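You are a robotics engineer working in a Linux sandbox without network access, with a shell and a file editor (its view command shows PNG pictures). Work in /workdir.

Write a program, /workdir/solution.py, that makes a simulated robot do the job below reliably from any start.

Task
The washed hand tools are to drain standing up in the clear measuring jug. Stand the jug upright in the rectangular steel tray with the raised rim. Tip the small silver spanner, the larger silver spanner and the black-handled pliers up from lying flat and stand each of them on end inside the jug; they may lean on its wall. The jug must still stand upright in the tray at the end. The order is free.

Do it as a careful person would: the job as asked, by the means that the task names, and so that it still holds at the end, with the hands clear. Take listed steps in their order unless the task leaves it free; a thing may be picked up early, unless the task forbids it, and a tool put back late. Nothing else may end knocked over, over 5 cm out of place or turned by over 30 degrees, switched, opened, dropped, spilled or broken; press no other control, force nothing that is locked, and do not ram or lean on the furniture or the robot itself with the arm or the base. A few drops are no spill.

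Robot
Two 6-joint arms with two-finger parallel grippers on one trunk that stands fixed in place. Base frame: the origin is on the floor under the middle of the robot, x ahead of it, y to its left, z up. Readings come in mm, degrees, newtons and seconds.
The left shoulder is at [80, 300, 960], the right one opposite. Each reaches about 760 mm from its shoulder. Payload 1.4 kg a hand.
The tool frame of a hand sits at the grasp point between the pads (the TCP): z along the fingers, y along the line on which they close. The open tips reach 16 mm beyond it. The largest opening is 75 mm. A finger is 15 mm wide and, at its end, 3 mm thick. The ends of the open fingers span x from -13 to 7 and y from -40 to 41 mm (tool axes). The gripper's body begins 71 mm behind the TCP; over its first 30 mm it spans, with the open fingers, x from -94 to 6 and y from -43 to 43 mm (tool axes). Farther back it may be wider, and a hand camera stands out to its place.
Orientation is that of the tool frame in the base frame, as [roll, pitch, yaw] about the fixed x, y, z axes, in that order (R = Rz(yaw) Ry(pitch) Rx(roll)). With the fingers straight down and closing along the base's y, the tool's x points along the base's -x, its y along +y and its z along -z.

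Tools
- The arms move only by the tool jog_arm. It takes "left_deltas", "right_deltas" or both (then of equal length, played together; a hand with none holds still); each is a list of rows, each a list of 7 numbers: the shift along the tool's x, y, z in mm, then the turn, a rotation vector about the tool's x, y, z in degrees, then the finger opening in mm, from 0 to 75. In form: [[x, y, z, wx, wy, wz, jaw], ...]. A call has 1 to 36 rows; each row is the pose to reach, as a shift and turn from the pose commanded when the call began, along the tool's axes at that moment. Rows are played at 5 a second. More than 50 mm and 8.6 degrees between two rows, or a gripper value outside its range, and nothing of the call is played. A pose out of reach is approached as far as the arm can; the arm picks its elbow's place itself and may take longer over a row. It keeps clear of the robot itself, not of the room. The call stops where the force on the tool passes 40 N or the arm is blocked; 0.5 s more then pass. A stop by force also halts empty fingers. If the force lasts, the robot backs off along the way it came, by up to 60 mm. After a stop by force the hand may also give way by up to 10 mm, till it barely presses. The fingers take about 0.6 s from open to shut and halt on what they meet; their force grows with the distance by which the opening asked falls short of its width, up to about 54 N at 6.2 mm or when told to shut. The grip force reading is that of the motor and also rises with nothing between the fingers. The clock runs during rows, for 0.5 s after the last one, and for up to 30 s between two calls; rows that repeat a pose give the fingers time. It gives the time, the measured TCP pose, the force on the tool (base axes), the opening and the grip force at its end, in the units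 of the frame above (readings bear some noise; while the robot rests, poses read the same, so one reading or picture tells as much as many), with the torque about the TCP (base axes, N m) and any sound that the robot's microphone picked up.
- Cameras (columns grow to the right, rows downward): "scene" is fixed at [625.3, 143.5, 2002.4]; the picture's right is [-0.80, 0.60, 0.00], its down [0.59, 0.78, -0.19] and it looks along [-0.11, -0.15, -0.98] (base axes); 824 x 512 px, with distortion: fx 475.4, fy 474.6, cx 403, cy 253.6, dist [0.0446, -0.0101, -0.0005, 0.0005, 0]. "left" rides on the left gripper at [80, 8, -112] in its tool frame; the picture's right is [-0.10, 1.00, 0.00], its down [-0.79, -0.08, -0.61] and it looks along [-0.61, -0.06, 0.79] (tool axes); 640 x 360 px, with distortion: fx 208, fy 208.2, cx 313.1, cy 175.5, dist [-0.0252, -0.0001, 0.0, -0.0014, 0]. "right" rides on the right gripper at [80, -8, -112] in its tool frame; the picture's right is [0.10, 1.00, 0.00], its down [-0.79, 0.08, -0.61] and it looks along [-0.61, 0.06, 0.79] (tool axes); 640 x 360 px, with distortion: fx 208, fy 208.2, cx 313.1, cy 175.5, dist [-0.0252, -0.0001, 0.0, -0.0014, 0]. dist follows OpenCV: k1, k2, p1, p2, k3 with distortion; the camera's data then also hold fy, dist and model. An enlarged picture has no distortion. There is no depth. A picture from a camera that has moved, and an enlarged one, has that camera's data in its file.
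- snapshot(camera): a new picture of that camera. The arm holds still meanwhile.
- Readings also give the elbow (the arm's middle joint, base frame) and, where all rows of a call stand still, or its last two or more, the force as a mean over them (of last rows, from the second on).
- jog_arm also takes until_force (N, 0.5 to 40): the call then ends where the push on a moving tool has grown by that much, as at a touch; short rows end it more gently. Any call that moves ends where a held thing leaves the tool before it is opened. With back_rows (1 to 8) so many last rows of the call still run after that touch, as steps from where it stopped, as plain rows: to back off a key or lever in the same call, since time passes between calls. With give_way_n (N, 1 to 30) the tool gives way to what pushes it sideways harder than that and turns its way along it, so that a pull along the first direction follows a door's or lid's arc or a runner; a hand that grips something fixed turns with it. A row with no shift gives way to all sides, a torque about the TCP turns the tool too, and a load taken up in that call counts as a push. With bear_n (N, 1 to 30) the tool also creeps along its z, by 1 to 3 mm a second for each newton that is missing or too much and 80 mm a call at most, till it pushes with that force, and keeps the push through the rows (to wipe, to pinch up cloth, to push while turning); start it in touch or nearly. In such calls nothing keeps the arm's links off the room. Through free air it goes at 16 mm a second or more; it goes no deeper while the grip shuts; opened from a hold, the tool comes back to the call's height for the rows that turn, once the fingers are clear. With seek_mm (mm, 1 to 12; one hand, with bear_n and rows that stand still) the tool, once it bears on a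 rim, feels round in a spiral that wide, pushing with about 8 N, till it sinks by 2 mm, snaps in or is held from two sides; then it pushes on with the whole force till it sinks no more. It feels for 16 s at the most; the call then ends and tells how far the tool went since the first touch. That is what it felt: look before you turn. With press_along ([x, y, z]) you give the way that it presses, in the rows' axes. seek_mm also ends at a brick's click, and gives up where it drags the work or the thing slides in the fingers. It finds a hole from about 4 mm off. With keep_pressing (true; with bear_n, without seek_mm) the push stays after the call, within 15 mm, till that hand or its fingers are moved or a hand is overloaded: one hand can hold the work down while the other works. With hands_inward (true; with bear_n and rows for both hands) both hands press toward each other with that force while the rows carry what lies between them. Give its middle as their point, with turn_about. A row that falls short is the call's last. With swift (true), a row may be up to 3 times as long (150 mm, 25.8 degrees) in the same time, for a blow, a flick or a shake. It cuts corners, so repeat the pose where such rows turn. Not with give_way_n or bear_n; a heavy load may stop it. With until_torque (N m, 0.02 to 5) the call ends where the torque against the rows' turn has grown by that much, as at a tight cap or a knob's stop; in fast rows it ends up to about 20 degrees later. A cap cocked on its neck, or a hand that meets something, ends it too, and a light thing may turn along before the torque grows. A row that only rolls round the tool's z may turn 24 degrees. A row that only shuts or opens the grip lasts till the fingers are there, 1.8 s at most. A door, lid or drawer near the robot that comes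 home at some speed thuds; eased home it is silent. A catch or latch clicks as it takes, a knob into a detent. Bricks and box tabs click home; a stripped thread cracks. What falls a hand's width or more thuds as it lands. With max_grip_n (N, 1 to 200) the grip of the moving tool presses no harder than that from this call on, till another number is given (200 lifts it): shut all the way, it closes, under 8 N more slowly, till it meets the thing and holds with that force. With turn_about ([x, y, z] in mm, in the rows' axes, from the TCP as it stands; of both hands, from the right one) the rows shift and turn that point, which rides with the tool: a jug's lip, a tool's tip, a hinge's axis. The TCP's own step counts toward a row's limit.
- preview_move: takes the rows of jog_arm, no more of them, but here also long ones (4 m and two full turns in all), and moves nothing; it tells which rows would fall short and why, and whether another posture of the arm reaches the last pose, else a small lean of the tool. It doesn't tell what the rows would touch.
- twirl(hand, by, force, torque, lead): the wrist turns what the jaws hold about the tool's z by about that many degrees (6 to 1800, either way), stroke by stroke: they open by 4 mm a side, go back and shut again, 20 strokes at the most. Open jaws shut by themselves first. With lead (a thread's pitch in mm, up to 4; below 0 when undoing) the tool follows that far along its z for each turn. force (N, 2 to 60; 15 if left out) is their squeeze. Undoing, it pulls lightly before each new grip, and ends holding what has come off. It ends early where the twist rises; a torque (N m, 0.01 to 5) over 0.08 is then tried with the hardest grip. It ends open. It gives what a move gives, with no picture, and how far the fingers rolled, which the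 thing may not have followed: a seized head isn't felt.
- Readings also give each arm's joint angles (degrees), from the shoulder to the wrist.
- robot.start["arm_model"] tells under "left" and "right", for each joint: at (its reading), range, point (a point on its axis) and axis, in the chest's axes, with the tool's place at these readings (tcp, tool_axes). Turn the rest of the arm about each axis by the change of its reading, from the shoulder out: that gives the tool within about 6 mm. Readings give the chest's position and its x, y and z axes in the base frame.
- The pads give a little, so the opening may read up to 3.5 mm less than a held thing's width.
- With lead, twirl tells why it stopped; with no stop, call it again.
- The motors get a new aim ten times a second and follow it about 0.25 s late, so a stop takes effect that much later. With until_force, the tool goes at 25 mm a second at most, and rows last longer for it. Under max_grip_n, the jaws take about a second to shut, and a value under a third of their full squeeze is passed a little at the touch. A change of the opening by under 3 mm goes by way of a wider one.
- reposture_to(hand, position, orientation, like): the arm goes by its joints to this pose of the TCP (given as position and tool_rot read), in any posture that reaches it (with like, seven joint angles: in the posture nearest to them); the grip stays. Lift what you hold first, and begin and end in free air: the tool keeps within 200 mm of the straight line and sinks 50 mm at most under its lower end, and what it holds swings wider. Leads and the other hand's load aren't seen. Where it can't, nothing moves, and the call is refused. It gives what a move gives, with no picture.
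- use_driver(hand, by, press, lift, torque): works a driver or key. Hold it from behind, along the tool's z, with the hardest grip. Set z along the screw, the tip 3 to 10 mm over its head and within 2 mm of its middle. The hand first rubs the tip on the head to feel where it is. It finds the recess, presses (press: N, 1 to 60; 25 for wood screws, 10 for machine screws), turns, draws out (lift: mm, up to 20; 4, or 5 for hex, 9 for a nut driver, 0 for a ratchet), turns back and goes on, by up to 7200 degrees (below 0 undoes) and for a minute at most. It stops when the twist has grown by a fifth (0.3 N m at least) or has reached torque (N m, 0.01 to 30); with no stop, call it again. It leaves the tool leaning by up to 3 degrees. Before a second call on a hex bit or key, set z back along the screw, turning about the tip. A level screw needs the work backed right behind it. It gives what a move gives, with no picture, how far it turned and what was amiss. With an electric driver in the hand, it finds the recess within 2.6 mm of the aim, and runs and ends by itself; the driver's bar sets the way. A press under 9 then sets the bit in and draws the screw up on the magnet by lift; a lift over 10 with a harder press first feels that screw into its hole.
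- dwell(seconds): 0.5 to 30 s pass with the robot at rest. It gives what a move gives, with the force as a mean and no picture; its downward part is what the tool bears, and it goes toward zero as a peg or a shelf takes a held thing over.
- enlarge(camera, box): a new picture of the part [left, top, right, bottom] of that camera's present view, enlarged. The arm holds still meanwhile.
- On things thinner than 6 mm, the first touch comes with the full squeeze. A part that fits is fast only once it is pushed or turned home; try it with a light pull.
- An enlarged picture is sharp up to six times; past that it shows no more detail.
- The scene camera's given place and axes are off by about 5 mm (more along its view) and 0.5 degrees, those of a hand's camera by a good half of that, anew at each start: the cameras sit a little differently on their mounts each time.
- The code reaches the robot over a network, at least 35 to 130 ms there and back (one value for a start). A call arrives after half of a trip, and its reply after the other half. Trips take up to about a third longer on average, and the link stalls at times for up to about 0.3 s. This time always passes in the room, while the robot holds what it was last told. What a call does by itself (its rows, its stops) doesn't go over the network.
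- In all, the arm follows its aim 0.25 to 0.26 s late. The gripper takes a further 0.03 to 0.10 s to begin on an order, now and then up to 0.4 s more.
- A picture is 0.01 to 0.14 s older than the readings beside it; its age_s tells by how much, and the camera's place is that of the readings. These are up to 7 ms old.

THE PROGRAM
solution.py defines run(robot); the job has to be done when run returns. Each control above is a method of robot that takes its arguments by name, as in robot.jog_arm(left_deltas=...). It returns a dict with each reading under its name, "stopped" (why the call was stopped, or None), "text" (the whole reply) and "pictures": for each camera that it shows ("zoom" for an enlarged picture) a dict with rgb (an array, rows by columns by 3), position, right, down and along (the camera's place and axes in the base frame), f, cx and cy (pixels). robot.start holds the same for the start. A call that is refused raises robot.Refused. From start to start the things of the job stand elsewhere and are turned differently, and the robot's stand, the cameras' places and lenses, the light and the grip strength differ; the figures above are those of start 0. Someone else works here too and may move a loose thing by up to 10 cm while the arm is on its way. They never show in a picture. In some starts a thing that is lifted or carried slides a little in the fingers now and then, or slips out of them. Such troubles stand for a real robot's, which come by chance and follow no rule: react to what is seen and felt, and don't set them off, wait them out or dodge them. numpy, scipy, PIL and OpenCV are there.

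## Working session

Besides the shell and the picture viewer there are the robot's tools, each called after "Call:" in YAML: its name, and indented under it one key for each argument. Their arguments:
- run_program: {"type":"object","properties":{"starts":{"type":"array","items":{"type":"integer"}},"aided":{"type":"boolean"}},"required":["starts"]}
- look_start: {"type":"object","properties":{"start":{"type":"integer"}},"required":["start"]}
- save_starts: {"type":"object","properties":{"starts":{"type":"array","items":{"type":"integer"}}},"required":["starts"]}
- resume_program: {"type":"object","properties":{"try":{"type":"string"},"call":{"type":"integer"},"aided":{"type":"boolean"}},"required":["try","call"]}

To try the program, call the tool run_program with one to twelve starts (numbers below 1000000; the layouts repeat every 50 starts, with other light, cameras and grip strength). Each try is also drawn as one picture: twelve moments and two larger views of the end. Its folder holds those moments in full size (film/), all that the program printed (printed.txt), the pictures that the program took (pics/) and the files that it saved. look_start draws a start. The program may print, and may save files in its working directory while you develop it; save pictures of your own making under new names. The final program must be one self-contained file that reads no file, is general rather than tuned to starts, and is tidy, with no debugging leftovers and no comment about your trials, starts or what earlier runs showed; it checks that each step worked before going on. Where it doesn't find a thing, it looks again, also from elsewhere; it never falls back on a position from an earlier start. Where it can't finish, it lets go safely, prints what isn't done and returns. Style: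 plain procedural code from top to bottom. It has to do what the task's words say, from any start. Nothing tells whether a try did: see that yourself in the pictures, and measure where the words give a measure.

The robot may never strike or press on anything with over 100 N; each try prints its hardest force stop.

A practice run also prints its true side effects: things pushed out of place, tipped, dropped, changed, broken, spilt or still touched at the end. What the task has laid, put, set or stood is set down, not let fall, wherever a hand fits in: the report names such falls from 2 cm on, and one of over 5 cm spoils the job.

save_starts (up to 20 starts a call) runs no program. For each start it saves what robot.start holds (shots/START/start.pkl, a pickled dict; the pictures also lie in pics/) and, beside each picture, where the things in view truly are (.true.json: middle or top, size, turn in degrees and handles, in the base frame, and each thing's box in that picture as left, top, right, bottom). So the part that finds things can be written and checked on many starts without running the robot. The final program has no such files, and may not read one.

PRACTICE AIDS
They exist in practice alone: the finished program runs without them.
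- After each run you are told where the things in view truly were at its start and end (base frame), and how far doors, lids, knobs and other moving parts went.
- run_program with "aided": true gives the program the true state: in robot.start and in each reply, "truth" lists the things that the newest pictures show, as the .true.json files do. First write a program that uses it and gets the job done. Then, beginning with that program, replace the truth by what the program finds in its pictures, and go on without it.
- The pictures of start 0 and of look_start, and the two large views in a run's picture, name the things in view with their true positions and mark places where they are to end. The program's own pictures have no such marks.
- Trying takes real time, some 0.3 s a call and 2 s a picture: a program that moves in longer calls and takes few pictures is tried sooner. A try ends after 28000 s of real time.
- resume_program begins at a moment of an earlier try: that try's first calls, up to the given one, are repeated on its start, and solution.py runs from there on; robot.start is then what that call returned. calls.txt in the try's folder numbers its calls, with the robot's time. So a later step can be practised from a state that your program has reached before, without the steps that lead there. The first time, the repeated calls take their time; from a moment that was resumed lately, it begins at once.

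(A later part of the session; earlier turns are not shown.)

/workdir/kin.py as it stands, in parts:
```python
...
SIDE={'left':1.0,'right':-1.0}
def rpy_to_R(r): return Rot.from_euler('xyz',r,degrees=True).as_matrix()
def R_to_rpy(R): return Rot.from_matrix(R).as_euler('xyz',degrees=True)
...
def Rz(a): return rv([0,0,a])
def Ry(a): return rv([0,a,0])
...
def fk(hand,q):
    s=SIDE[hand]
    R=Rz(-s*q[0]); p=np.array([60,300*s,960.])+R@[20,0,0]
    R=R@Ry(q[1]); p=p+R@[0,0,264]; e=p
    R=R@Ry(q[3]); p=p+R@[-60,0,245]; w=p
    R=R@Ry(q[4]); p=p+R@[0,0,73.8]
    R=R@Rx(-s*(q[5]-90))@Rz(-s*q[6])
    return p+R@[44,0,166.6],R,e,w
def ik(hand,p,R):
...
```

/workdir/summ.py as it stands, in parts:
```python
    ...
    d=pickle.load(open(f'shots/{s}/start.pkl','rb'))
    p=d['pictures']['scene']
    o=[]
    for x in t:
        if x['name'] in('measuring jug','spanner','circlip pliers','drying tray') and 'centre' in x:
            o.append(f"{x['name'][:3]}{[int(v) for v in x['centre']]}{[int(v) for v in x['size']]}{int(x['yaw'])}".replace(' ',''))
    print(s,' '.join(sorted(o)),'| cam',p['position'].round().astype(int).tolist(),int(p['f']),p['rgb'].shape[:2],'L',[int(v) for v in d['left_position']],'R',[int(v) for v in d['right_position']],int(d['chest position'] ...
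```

```bash
cd /workdir; cat > solution.py <<'E'
import numpy as np, pickle, time, sys, os
sys.path.insert(0,'/workdir')
from kin import *
np.set_printoptions(precision=1,suppress=True,linewidth=200)
def show(r,h,p=None,R=None):
    Rm=rpy_to_R(r[h+'_tool_rot'])
    print(h,'t',r['clock'],r['stopped'],'pos',r[h+'_position'],'F',r[h+'_force'],'q',r[h+'_joint angles'], '' if p is None else ('err',np.array(r[h+'_position'])-p,Rot.from_matrix(Rm@R.T).as_rotvec(degrees=True)))
def run(robot):
    print(os.getcwd())
    t=time.time()
    up=[[10*i,0,-32*i,0,0,0,75] for i in range(1,5)]
    r=robot.jog_arm(left_deltas=up,right_deltas=up)
    for h in SIDE:
        p,R,_,_=fk(h,[-70,-15,0,95,70,90,0])
        r=robot.reposture_to(hand=h,position=p.tolist(),orientation=R_to_rpy(R).tolist())
        show(r,h,p,R)
    r=robot.snapshot(camera='scene'); print(r['text'], time.time()-t)
    out={'scene':r['pictures']['scene'],'truth':r['truth']}
    for x in robot.start['truth']:
        if x['name'] in('measuring jug','spanner','circlip pliers','drying tray') and 'box' in x:
            b=x['box']; c=[(b[0]+b[2])/2,(b[1]+b[3])/2]; w=max(b[2]-b[0],b[3]-b[1])/2+12
            r=robot.enlarge(camera='scene',box=[int(c[0]-w),int(c[1]-w),int(c[0]+w),int(c[1]+w)])
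            z=r['pictures']['zoom']
            print(x['name'],w,{k:(v if k!='rgb' else v.shape) for k,v in z.items()}, time.time()-t)
            out[x['name']+str(x['size'][0])]=z
    print(r['text'])
    pickle.dump(out,open('zooms.pkl','wb'))
E
```

```text
(no output)
```

Call:
run_program:
  starts: [7]
  aided: true

```text
start 7: the program ran to its end; ended at 5 s after 4 calls; force stops 0; side effects: none; picture: runs/004_start7/film.png
truly, at the start (base frame, mm): measuring jug middle [513.0, -264.0, 972.0], turned 86.0 degrees; drying tray top [527.0, 67.0, 901.0], turned 138.0 degrees; spanner middle [423.0, 445.0, 903.0], turned -53.0 degrees; oil jug top [512.0, -279.0, 904.0], turned 86.0 degrees; spanner middle [524.0, 435.0, 904.0], turned -91.0 degrees; circlip pliers middle [616.0, 329.0, 905.0], turned 103.0 degrees; spanners drawer middle [560.0, -300.0, 740.0], slid to 0.0 (shut 0.0, open 400.0); drying tray middle [527.0, 67.0, 909.0], turned 138.0 degrees; pliers handle middle [649.0, 317.0, 906.0], turned to -0.0 degrees (shut 0.0, open 14.0); bearings drawer middle [560.0, -300.0, 624.0], slid to 0.0 (shut 0.0, open 400.0); steel tongs middle [516.0, -636.0, 908.0], turned -90.0 degrees
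truly, at the end (base frame, mm): measuring jug middle [513.0, -264.0, 972.0], turned 86.0 degrees; drying tray top [527.0, 67.0, 901.0], turned 138.0 degrees; spanner middle [423.0, 445.0, 903.0], turned -53.0 degrees; oil jug top [512.0, -279.0, 904.0], turned 86.0 degrees; spanner middle [524.0, 435.0, 904.0], turned -91.0 degrees; circlip pliers middle [616.0, 329.0, 905.0], turned 103.0 degrees; steel tongs middle [516.0, -636.0, 908.0], turned -90.0 degrees; inspection cover middle [500.0, 760.0, 904.0], turned -90.0 degrees
truly, parts that move: spanners drawer slides from 0 (shut) to 400 (open) mm: 0 at the start, 0 to 0 on the way, 0 at the end; pliers handle turns from 0 (shut) to 14 (open) degrees: -0 at the start, -0 to -0 on the way, -0 at the end; bearings drawer slides from 0 (shut) to 400 (open) mm: 0 at the start, 0 to 0 on the way, 0 at the end
/workdir/runs/004_start7
left t 2.9 None pos [150.2, 547.8, 1083.0] F [0.2, -2.2, -5.3] q [-69.8, -14.8, 0.0, 95.5, 70.0, 90.1, -0.6] ('err', array([-0.3, -0.9, -3.4]), array([-0.5,  0.6, -0.7]))
right t 4.5 None pos [150.5, -547.2, 1082.2] F [0.2, -2.4, 0.9] q [-69.7, -14.7, 0.0, 95.5, 70.2, 90.5, 0.3] ('err', array([-0. ,  1.5, -4.2]), array([ 0.9,  0.6, -0.1]))
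taken 4.422643423080444
taken
```

```bash
cd /workdir; ls -R runs/004_start7; cat runs/004_start7/calls.txt; python3 -c "
import pickle
d=pickle.load(open('runs/004_start7/zooms.pkl','rb')); print(d['truth'])"
```

```text
runs/004_start7:
calls.txt
film
film.png
pics
printed.txt
solution.py
zooms.pkl

runs/004_start7/film:
00_0s.png
01_0s.png
02_0s.png
03_5s.png
04_5s.png
05_5s.png
06_5s.png
07_5s.png
08_5s.png
09_5s.png
10_5s.png
11_5s.png

runs/004_start7/pics:
000_left.json
000_left.png
000_right.json
000_right.png
000_scene.json
000_scene.png
004_scene.json
004_scene.png
1 1.4 s jog_arm
2 2.9 s reposture_to
3 4.5 s reposture_to
4 4.5 s snapshot
[{'name': 'measuring jug', 'centre': [513.0, -264.0, 972.0], 'size': [173.0, 120.0, 145.0], 'yaw': 86.0, 'tilt': 0, 'foot_top_z': [900.0, 1045.0], 'handles': [[518.0, -184.0, 980.0]]}, {'name': 'drying tray', 'top': [527.0, 67.0, 901.0], 'size': [220.0, 160.0], 'yaw': 138.0}, {'name': 'spanner', 'centre': [423.0, 445.0, 903.0], 'size': [141.0, 23.0, 7.0], 'yaw': -53.0, 'tilt': 1, 'foot_top_z': [899.0, 908.0], 'handles': [[423.0, 444.0, 903.0]]}, {'name': 'oil jug', 'top': [512.0, -279.0, 904.0], 'size': [72.0, 72.0], 'yaw': 86.0}, {'name': 'spanner', 'centre': [524.0, 435.0, 904.0], 'size': [174.0, 30.0, 9.0], 'yaw': -91.0, 'tilt': 1, 'foot_top_z': [898.0, 909.0], 'handles': [[523.0, 434.0, 904.0]]}, {'name': 'circlip pliers', 'centre': [616.0, 329.0, 905.0], 'size': [180.0, 54.0, 14.0], 'yaw': 103.0, 'tilt': 0, 'foot_top_z': [898.0, 912.0]}, {'name': 'steel tongs', 'centre': [516.0, -636.0, 908.0], 'size': [274.0, 44.0, 16.0], 'yaw': -90.0, 'tilt': 0, 'foot_top_z': [900.0, 916.0], 'handles': [[500.0, -602.0, 908.0]]}, {'name': 'inspection cover', 'centre': [500.0, 760.0, 904.0], 'size': [90.0, 120.0, 8.0], 'yaw': -90.0, 'tilt':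 0, 'foot_top_z': [900.0, 908.0]}]
```

View /workdir/runs/004_start7/film.png

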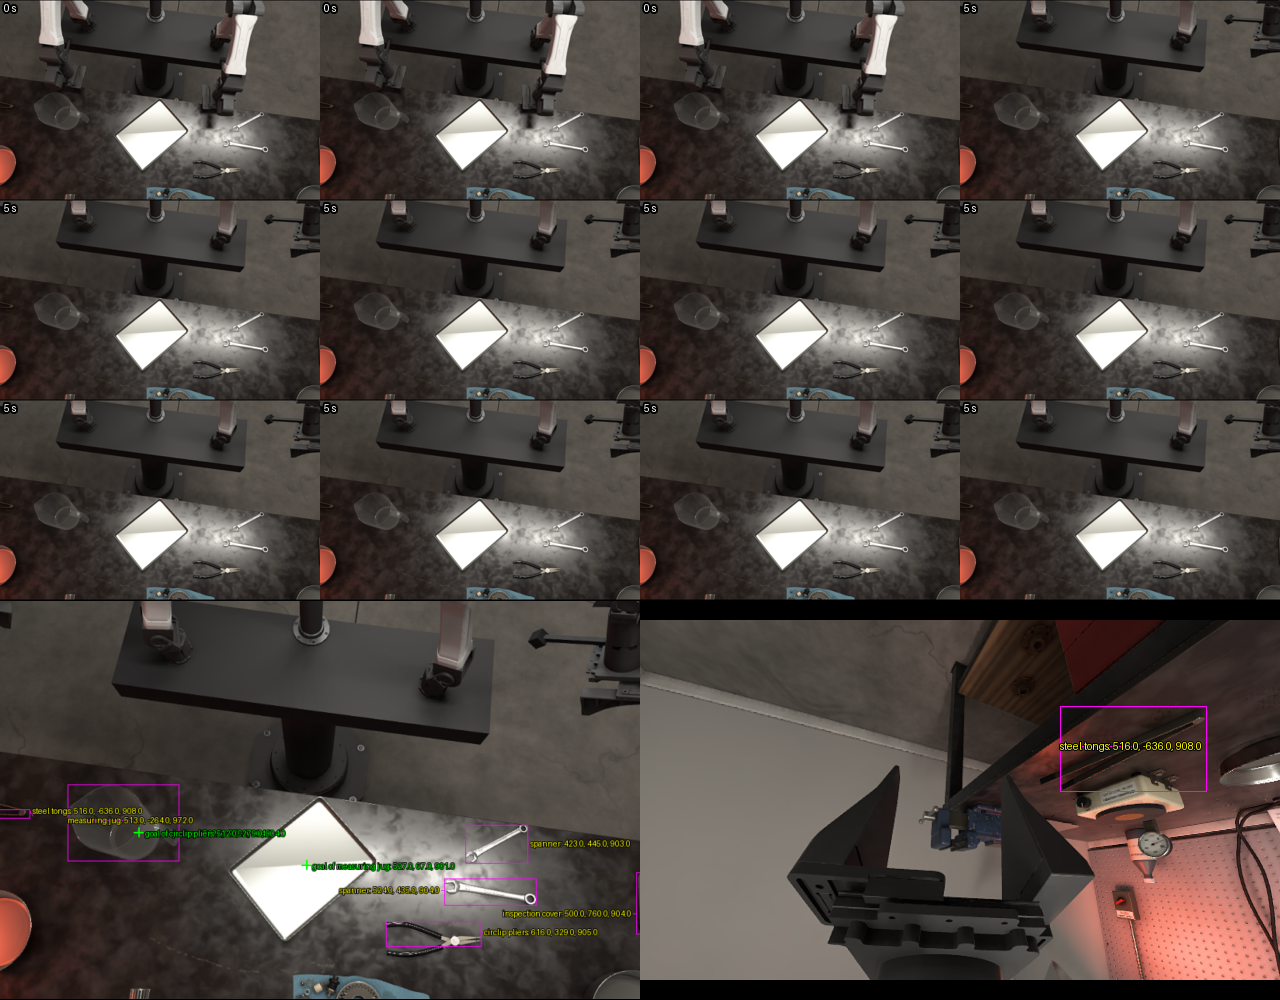

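```bash
cd /workdir; cat >> kin.py <<'E'
def project(pic,P):
    d=np.asarray(P,float)-pic['position']
    z=d@pic['along']; x=d@pic['right']/z; y=d@pic['down']/z
    if pic.get('dist') is not None:
        k1,k2,p1,p2,k3=pic['dist']; r=x*x+y*y; g=1+r*(k1+r*(k2+r*k3))
        x,y=x*g+2*p1*x*y+p2*(r+2*x*x), y*g+p1*(r+2*y*y)+2*p2*x*y
    return np.stack([pic['cx']+pic['f']*x,pic['cy']+pic.get('fy',pic['f'])*y],-1)
E
cat > solution.py <<'E'
import numpy as np, pickle, time, sys, os
sys.path.insert(0,'/workdir')
from kin import *
np.set_printoptions(precision=1,suppress=True,linewidth=200)
def show(r,h,p=None,R=None):
    Rm=rpy_to_R(r[h+'_tool_rot'])
    print(h,'t',r['clock'],r['stopped'],'pos',r[h+'_position'],'F',r[h+'_force'],'q',r[h+'_joint angles'], '' if p is None else ('err',np.array(r[h+'_position'])-p,Rot.from_matrix(Rm@R.T).as_rotvec(degrees=True)))
def run(robot):
    t=time.time()
    up=[[10*i,0,-32*i,0,0,0,75] for i in range(1,5)]
    r=robot.jog_arm(left_deltas=up,right_deltas=up)
    for h in SIDE:
        p,R,_,_=fk(h,[-70,-15,0,95,70,90,0])
        r=robot.reposture_to(hand=h,position=p.tolist(),orientation=R_to_rpy(R).tolist())
    r=robot.snapshot(camera='scene')
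    sc=r['pictures']['scene']
    out={'scene':sc,'truth':r['truth']}
    for x in robot.start['truth']:
        if x['name'] in('measuring jug','spanner','circlip pliers','drying tray') and 'centre' in x:
            c=project(sc,x['centre']); w=(x['size'][0]/2+25)*sc['f']/1100
            r=robot.enlarge(camera='scene',box=[int(c[0]-w),int(c[1]-w),int(c[0]+w),int(c[1]+w)])
            z=r['pictures']['zoom']
            print(x['name'],int(w),z['rgb'].shape,z['f'],z['cx'],z['cy'],list(z), round(time.time()-t,1))
            out[x['name']+str(int(x['size'][0]))]=z
    # side view of the jug with the right hand, and views of the hand itself
    jug=[x for x in robot.start['truth'] if x['name']=='oil jug'][0]['top']
    R=Ry(120); p=np.array([jug[0]-110,jug[1],1060.])
    print(ik('right',p,R))
    r=robot.reposture_to(hand='right',position=p.tolist(),orientation=R_to_rpy(R).tolist()); show(r,'right',p,R)
    out['jugside']=robot.snapshot(camera='right')['pictures']['right']
    for i,q in enumerate([[10,10,0,80,0,90,0],[10,10,0,80,0,90,90],[10,10,0,80,0,90,-90]]):
        p,R,_,_=fk('left',q)
        r=robot.reposture_to(hand='left',position=p.tolist(),orientation=R_to_rpy(R).tolist()); show(r,'left',p,R)
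        c=project(sc,p-R@[0,0,110]); w=160*sc['f']/(sc['position'][2]-p[2])
        out['hand%d'%i]=robot.enlarge(camera='scene',box=[int(c[0]-w),int(c[1]-w),int(c[0]+w),int(c[1]+w)])['pictures']['zoom']
        out['pose%d'%i]=(r['left_position'],r['left_tool_rot'])
    pickle.dump(out,open('zooms.pkl','wb'))
E
```

```text
(no output)
```

Call:
run_program:
  starts: [7]
  aided: true

```text
start 7: the program ran to its end; ended at 12 s after 17 calls; force stops 0; side effects: none; picture: runs/005_start7/film.png
truly, at the start (base frame, mm): measuring jug middle [513.0, -264.0, 972.0], turned 86.0 degrees; drying tray top [527.0, 67.0, 901.0], turned 138.0 degrees; spanner middle [423.0, 445.0, 903.0], turned -53.0 degrees; oil jug top [512.0, -279.0, 904.0], turned 86.0 degrees; spanner middle [524.0, 435.0, 904.0], turned -91.0 degrees; circlip pliers middle [616.0, 329.0, 905.0], turned 103.0 degrees; spanners drawer middle [560.0, -300.0, 740.0], slid to 0.0 (shut 0.0, open 400.0); drying tray middle [527.0, 67.0, 909.0], turned 138.0 degrees; pliers handle middle [649.0, 317.0, 906.0], turned to -0.0 degrees (shut 0.0, open 14.0); bearings drawer middle [560.0, -300.0, 624.0], slid to 0.0 (shut 0.0, open 400.0); steel tongs middle [516.0, -636.0, 908.0], turned -90.0 degrees
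truly, at the end (base frame, mm): measuring jug middle [513.0, -264.0, 972.0], turned 86.0 degrees; drying tray top [527.0, 67.0, 901.0], turned 138.0 degrees; spanner middle [423.0, 445.0, 903.0], turned -53.0 degrees; oil jug top [512.0, -279.0, 904.0], turned 86.0 degrees; spanner middle [524.0, 435.0, 904.0], turned -91.0 degrees; circlip pliers middle [616.0, 329.0, 905.0], turned 103.0 degrees; spanners drawer middle [560.0, -300.0, 740.0], slid to 0.0 (shut 0.0, open 400.0); pliers handle middle [649.0, 317.0, 906.0], turned to -0.0 degrees (shut 0.0, open 14.0); neutral switch middle [739.0, 154.0, 910.0], turned -135.0 degrees; pump drive gear middle [761.0, 204.0, 907.0], turned -96.0 degrees; pump ring gear middle [766.0, 204.0, 907.0], turned -95.0 degrees; breather middle [742.0, 133.0, 907.0], turned 37.0 degrees; steel tongs middle [516.0, -636.0, 908.0], turned -90.0 degrees; drying tray middle [527.0, 67.0, 909.0], turned 138.0 degrees; hosed input shaft middle [932.0, 468.0, 1130.0], turned to -0.0 degrees (shut 0.0, open 360.0); bolt shank middle [918.0, 7.0, 1148.0], slid to 0.0 (shut 0.0, open 63.0)
truly, parts that move: spanners drawer slides from 0 (shut) to 400 (open) mm: 0 at the start, 0 to 0 on the way, 0 at the end; pliers handle turns from 0 (shut) to 14 (open) degrees: -0 at the start, -0 to -0 on the way, -0 at the end; bearings drawer slides from 0 (shut) to 400 (open) mm: 0 at the start, 0 to 0 on the way, 0 at the end; bolted input shaft turns from 0 (shut) to 360 (open) degrees: 0 at the start, 0 to 0 on the way, 0 at the end; hosed input shaft turns from 0 (shut) to 360 (open) degrees: -0 at the start, -0 to -0 on the way, -0 at the end; bolt shank slides from 0 (shut) to 63 (open) mm: 0 at the start, 0 to 0 on the way, 0 at the end
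measuring jug 67 (511, 824, 3) 2530.4 1276.7 115.6 ['position', 'right', 'down', 'along', 'f', 'cx', 'cy', 'age_s', 'rgb'] 5.5
spanner 57 (511, 824, 3) 2949.2 -632.1 2.4 ['position', 'right', 'down', 'along', 'f', 'cx', 'cy', 'age_s', 'rgb'] 6.4
spanner 67 (511, 824, 3) 2515.4 -440.4 -196.4 ['position', 'right', 'down', 'along', 'f', 'cx', 'cy', 'age_s', 'rgb'] 7.4
circlip pliers 69 (511, 824, 3) 2465.4 -153.4 -373.3 ['position', 'right', 'down', 'along', 'f', 'cx', 'cy', 'age_s', 'rgb'] 8.3
drying tray 87 (511, 824, 3) 1939.9 441.0 7.4 ['position', 'right', 'down', 'along', 'f', 'cx', 'cy', 'age_s', 'rgb'] 9.2
[  5.5 -25.7   0.  124.8  21.   94.7   2.7]
right t 6.6 None pos [402.0, -278.3, 1060.4] F [1.1, -1.3, 2.6] q [5.4, -25.5, 0.0, 124.4, 21.4, 94.3, 2.6] ('err', array([0. , 0.7, 0.4]), array([0. , 0.3, 0.4]))
left t 8.3 None pos [599.6, 206.6, 1237.6] F [-4.1, 1.6, -2.1] q [9.9, 9.4, 0.0, 80.1, 0.8, 90.3, 0.4] ('err', array([-3.3,  2.3,  1.6]), array([-0.4,  0.3,  0.4]))
left t 9.7 None pos [591.8, 160.9, 1283.5] F [-1.4, 0.0, 1.7] q [10.1, 9.4, 0.0, 80.1, 0.3, 90.1, 90.0] ('err', array([-3.4, -0. ,  3.5]), array([-0. , -0.2,  0. ]))
left t 11.6 None pos [608.0, 248.3, 1283.4] F [-0.8, 0.0, 1.7] q [10.0, 9.5, 0.0, 80.1, 0.0, 90.0, -89.8] ('err', array([-2.5,  0.7,  3.4]), array([-0.3, -0.4,  0. ]))
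```

```bash
cd /workdir; python3 - <<'E'
import pickle,cv2,numpy as np
d=pickle.load(open('runs/005_start7/zooms.pkl','rb'))
ims=[d[k]['rgb'] for k in ['measuring jug173','spanner141','spanner174','circlip pliers180']]
cv2.imwrite('pics/a.png',np.vstack([np.hstack(ims[:2]),np.hstack(ims[2:])])[...,::-1])
ims=[d[k]['rgb'] for k in ['hand0','hand1','hand2']]+[cv2.resize(d['jugside']['rgb'][::-1,::-1],(824,511))]
cv2.imwrite('pics/b.png',np.vstack([np.hstack(ims[:2]),np.hstack(ims[2:])])[...,::-1])
E
```

```text
(no output)
```

View /workdir/pics/a.png

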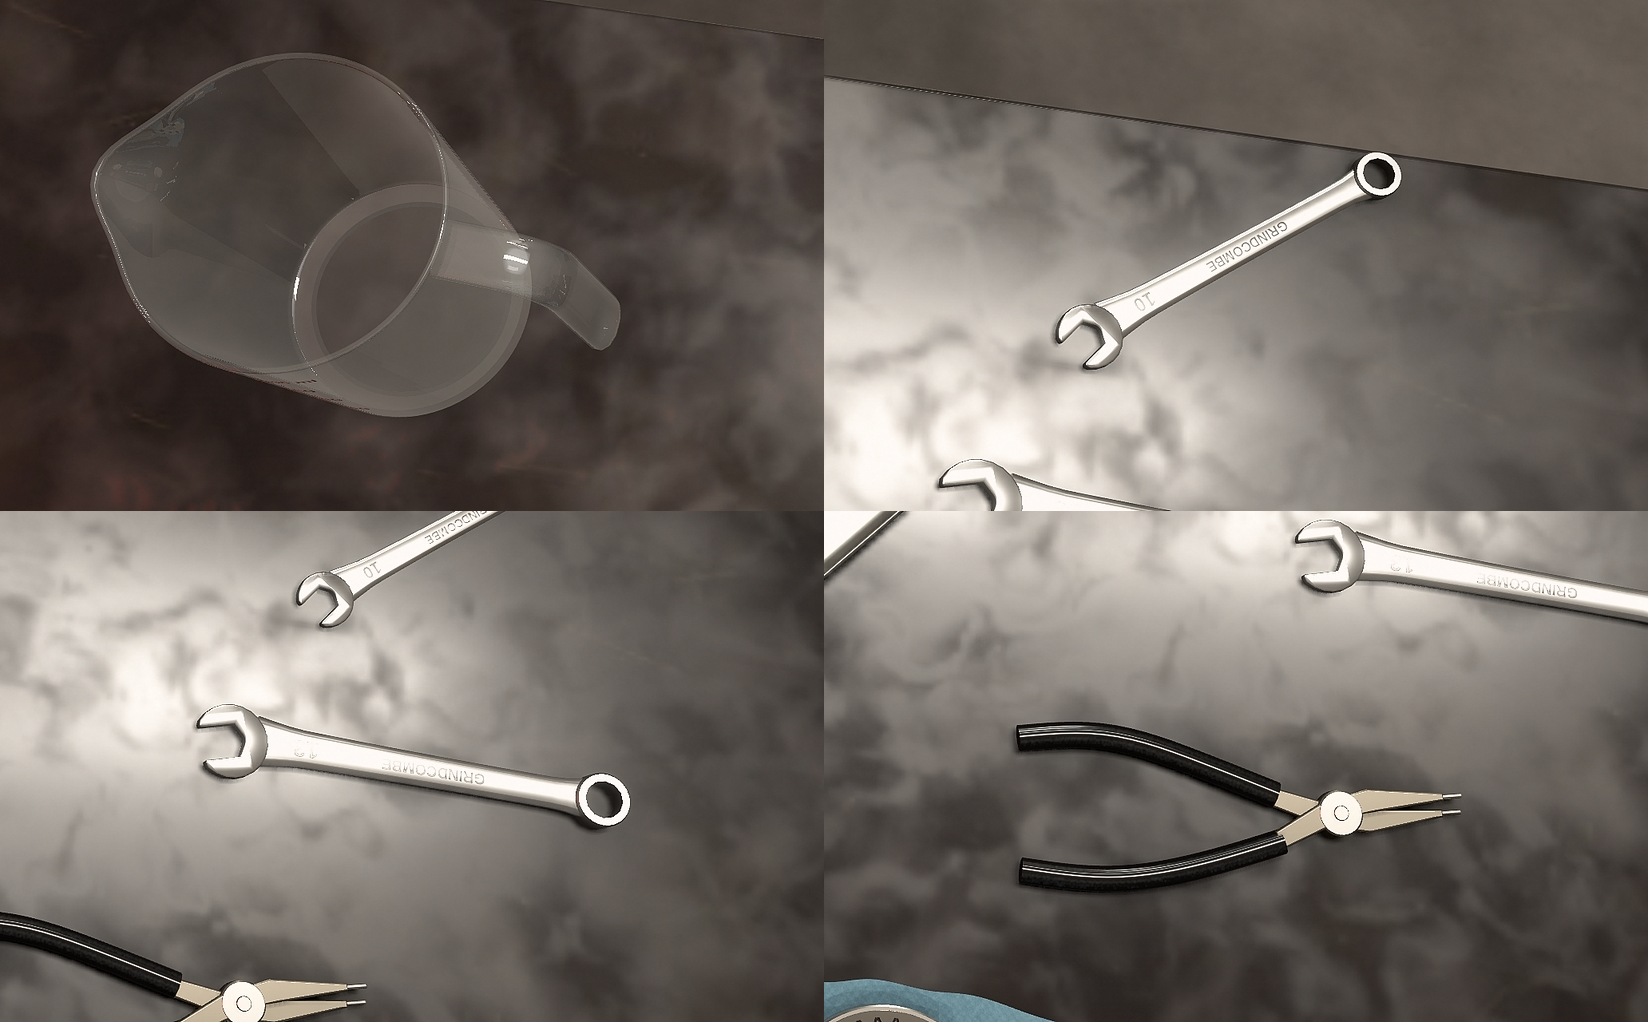

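View /workdir/pics/b.png

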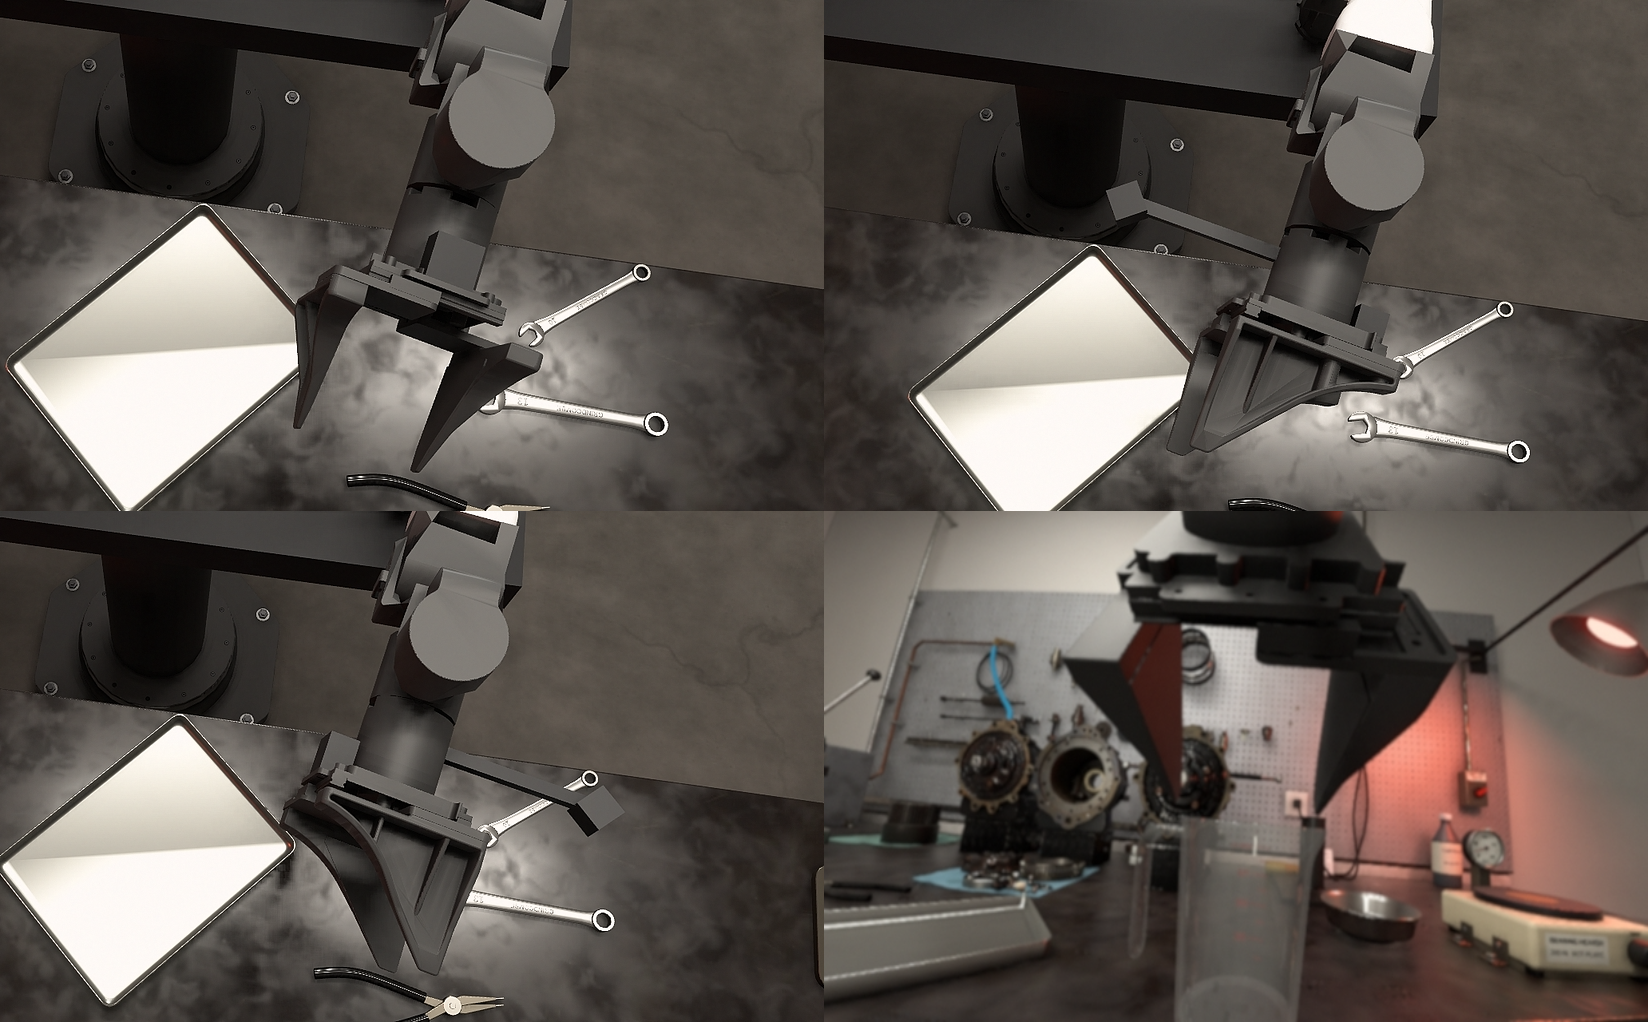

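```bash
cd /workdir; cat > dev.py <<'E'
import pickle,cv2,numpy as np,sys
sys.path.insert(0,'/workdir')
from kin import *
np.set_printoptions(precision=1,suppress=True,linewidth=200)
def plane_view(pic,o,ex,ey,xr,yr,s,grid=10,gain=1.0):
    xs=np.arange(xr[0],xr[1],1/s); ys=np.arange(yr[1],yr[0],-1/s)
    P=np.asarray(o,float)+xs[None,:,None]*np.asarray(ex)+ys[:,None,None]*np.asarray(ey)
    uv=project(pic,P).astype(np.float32)
    im=cv2.remap(pic['rgb'],uv[...,0],uv[...,1],cv2.INTER_CUBIC)
    im=np.clip(im*float(gain),0,255).astype(np.uint8)[...,::-1].copy()
    if grid:
        ov=im.copy()
        for x in range(int(np.ceil(xr[0]/grid))*grid,int(xr[1]),grid):
            u=int((x-xr[0])*s); cv2.line(ov,(u,0),(u,im.shape[0]),(0,255,255) if x==0 else (255,128,0),1)
        for y in range(int(np.ceil(yr[0]/grid))*grid,int(yr[1]),grid):
            v=int((yr[1]-y)*s); cv2.line(ov,(0,v),(im.shape[1],v),(0,255,255) if y==0 else (255,128,0),1)
        im=cv2.addWeighted(im,.65,ov,.35,0)
        for x in range(int(np.ceil(xr[0]/grid/2))*grid*2,int(xr[1]),grid*2): cv2.putText(im,str(x),(int((x-xr[0])*s)+2,12),0,.4,(0,255,0),1)
        for y in range(int(np.ceil(yr[0]/grid/2))*grid*2,int(yr[1]),grid*2): cv2.putText(im,str(y),(2,int((yr[1]-y)*s)-2),0,.4,(0,255,0),1)
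    return im
def top(pic,c,yaw,xr,yr,s,**k):
    R=Rz(yaw); return plane_view(pic,c,R[:,0],R[:,1],xr,yr,s,**k)
def tile(ims,n):
    h=max(i.shape[0] for i in ims); w=max(i.shape[1] for i in ims)
    ims=[np.pad(i,((0,h-i.shape[0]),(0,w-i.shape[1]),(0,0))) for i in ims]
    while len(ims)%n: ims.append(np.zeros_like(ims[0]))
    return np.vstack([np.hstack(ims[i:i+n]) for i in range(0,len(ims),n)])
E
python3 - <<'E'
from dev import *
d=pickle.load(open('runs/005_start7/zooms.pkl','rb'))
a=top(d['spanner141'],[423,445,904],-53,(-110,110),(-25,25),6)
b=top(d['spanner174'],[524,435,905],-91,(-110,110),(-25,25),6)
c=top(d['circlip pliers180'],[616,329,906],103,(-110,110),(-55,45),6)
cv2.imwrite('pics/a.png',np.vstack([a,b,c]))
a=top(d['measuring jug173'],[512,-279,1045],86,(-90,120),(-80,80),4,gain=2)
b=top(d['measuring jug173'],[512,-279,902],86,(-90,120),(-80,80),4,gain=2)
c=top(d['drying tray240'],[527,67,918],138,(-140,140),(-105,105),3)
e=plane_view(d['jugside'],[512,-279,900],[0,1,0],[0,0,1],(-90,120),(0,160),4,gain=1.5)
cv2.imwrite('pics/b.png',tile([a,b,c,e],2))
E
```

```text
(no output)
```

View /workdir/pics/a.png

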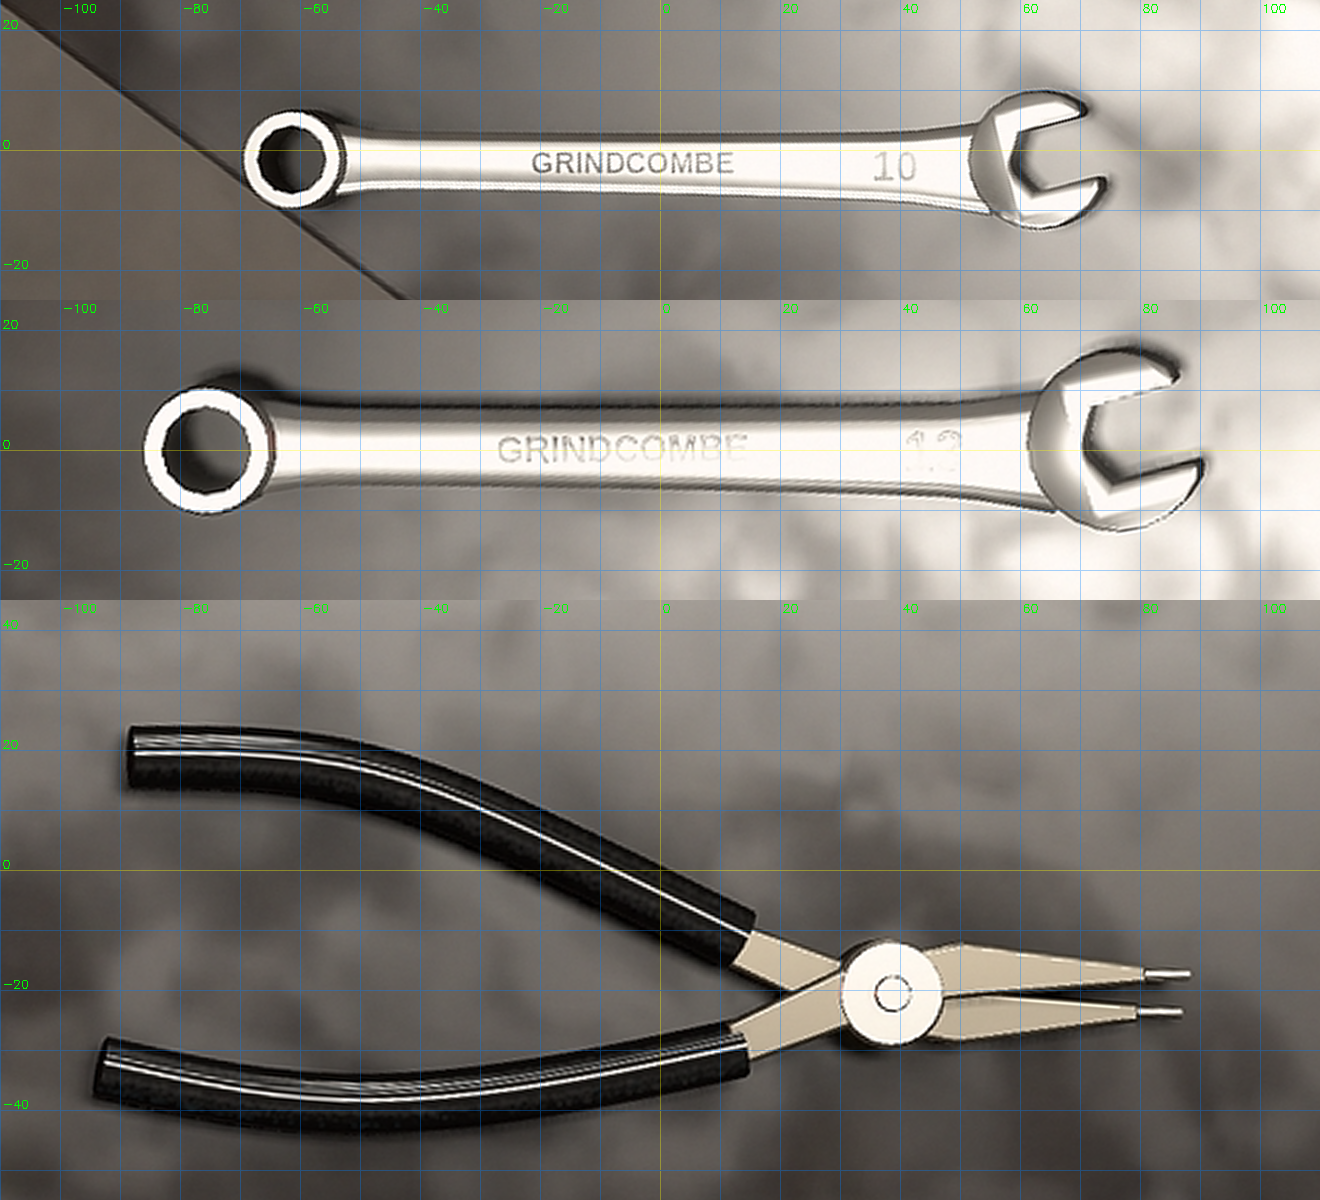

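View /workdir/pics/b.png

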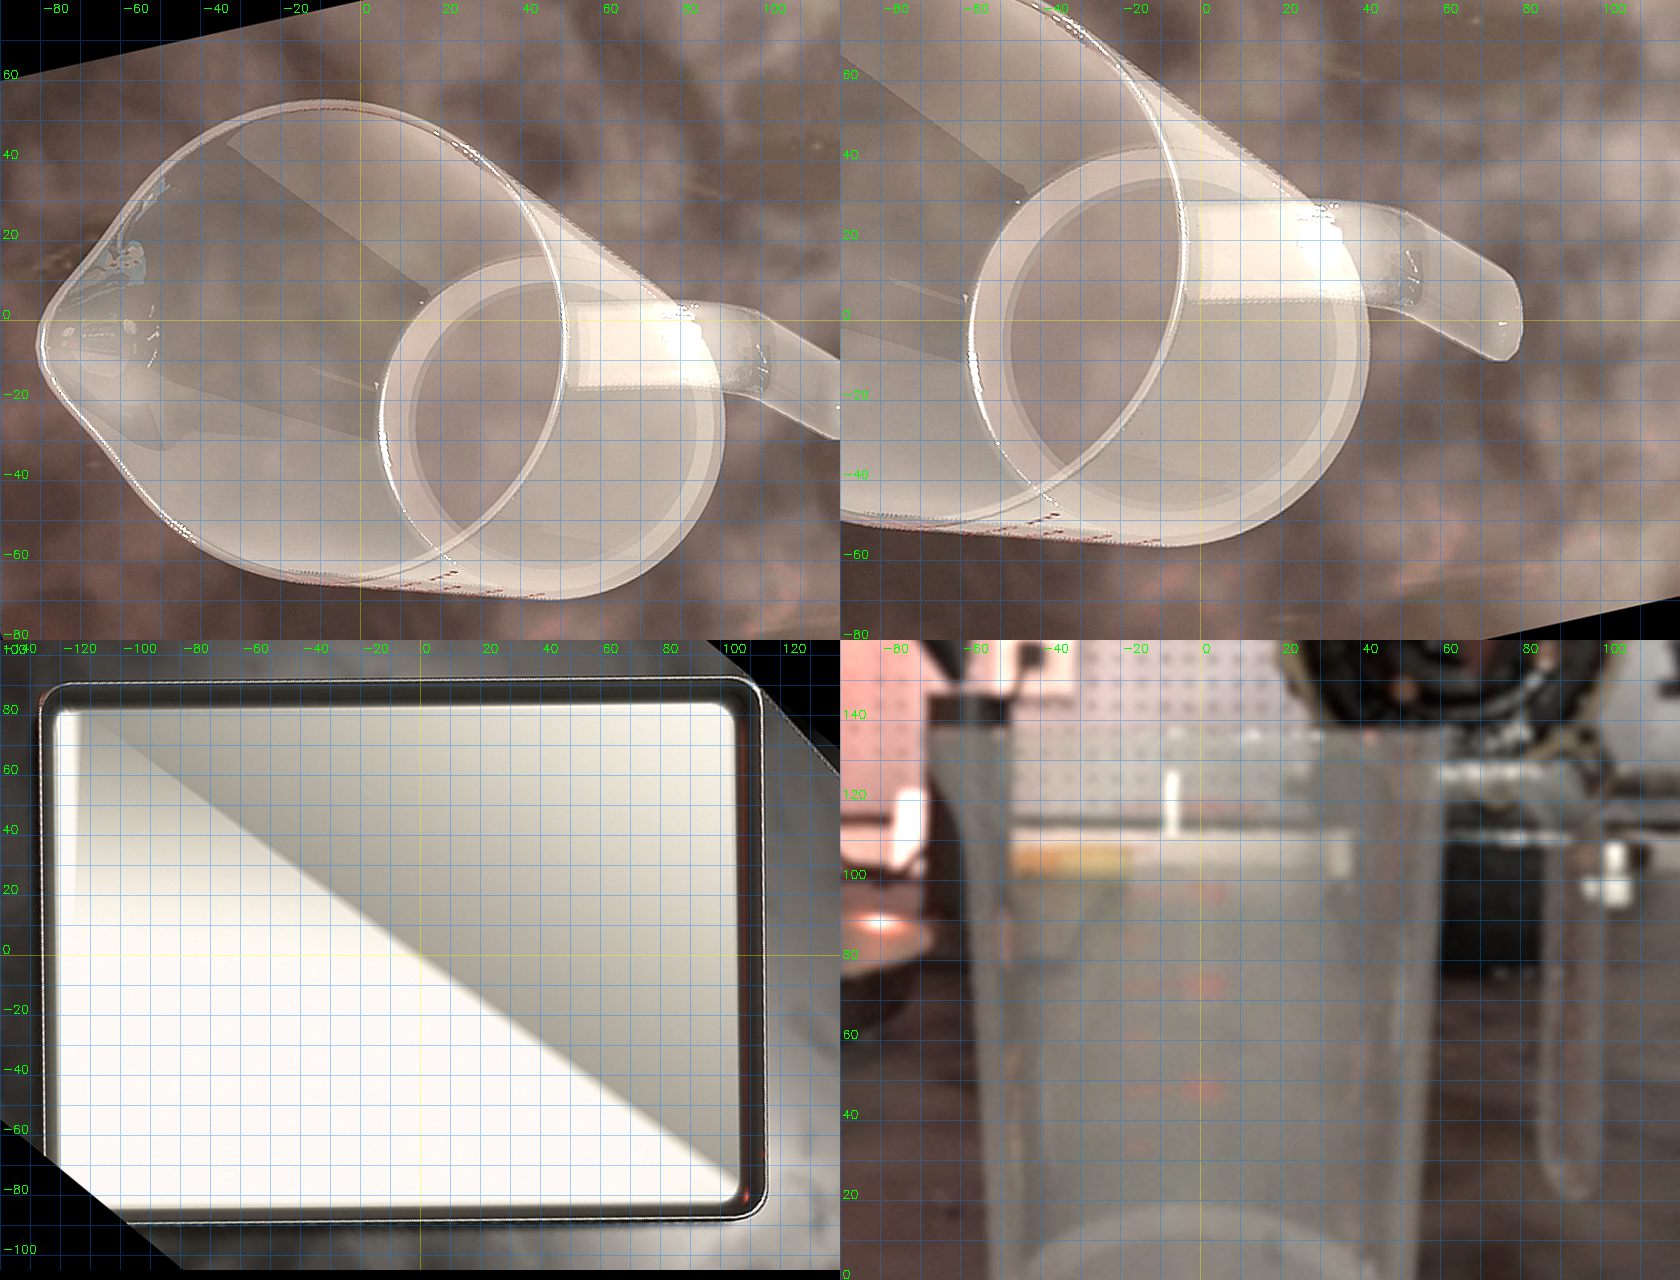

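```bash
cd /workdir; python3 - <<'E'
from dev import *
d=pickle.load(open('runs/005_start7/zooms.pkl','rb'))
o=[]
p,r=d['pose0']; R=rpy_to_R(r)
o.append(plane_view(d['hand0'],np.array(p)+R@[-30,0,0],R[:,2],R[:,1],(-290,40),(-90,90),3,gain=2.2))
p,r=d['pose2']; R=rpy_to_R(r); print(R)
o.append(plane_view(d['hand2'],np.array(p)+R@[0,0,0],R[:,2],R[:,0],(-290,40),(-120,120),3,gain=2.2))
p,r=d['pose1']; R=rpy_to_R(r); print(R)
o.append(plane_view(d['hand1'],np.array(p)+R@[0,-38,0],R[:,2],R[:,0],(-150,40),(-120,40),5,gain=2.5))
cv2.imwrite('pics/a.png',tile(o,2))
E
```

```text
[[ 0.2 -0.   1. ]
 [ 1.   0.  -0.2]
 [-0.   1.   0. ]]
[[-0.2  0.   1. ]
 [-1.  -0.  -0.2]
 [-0.  -1.   0. ]]
```

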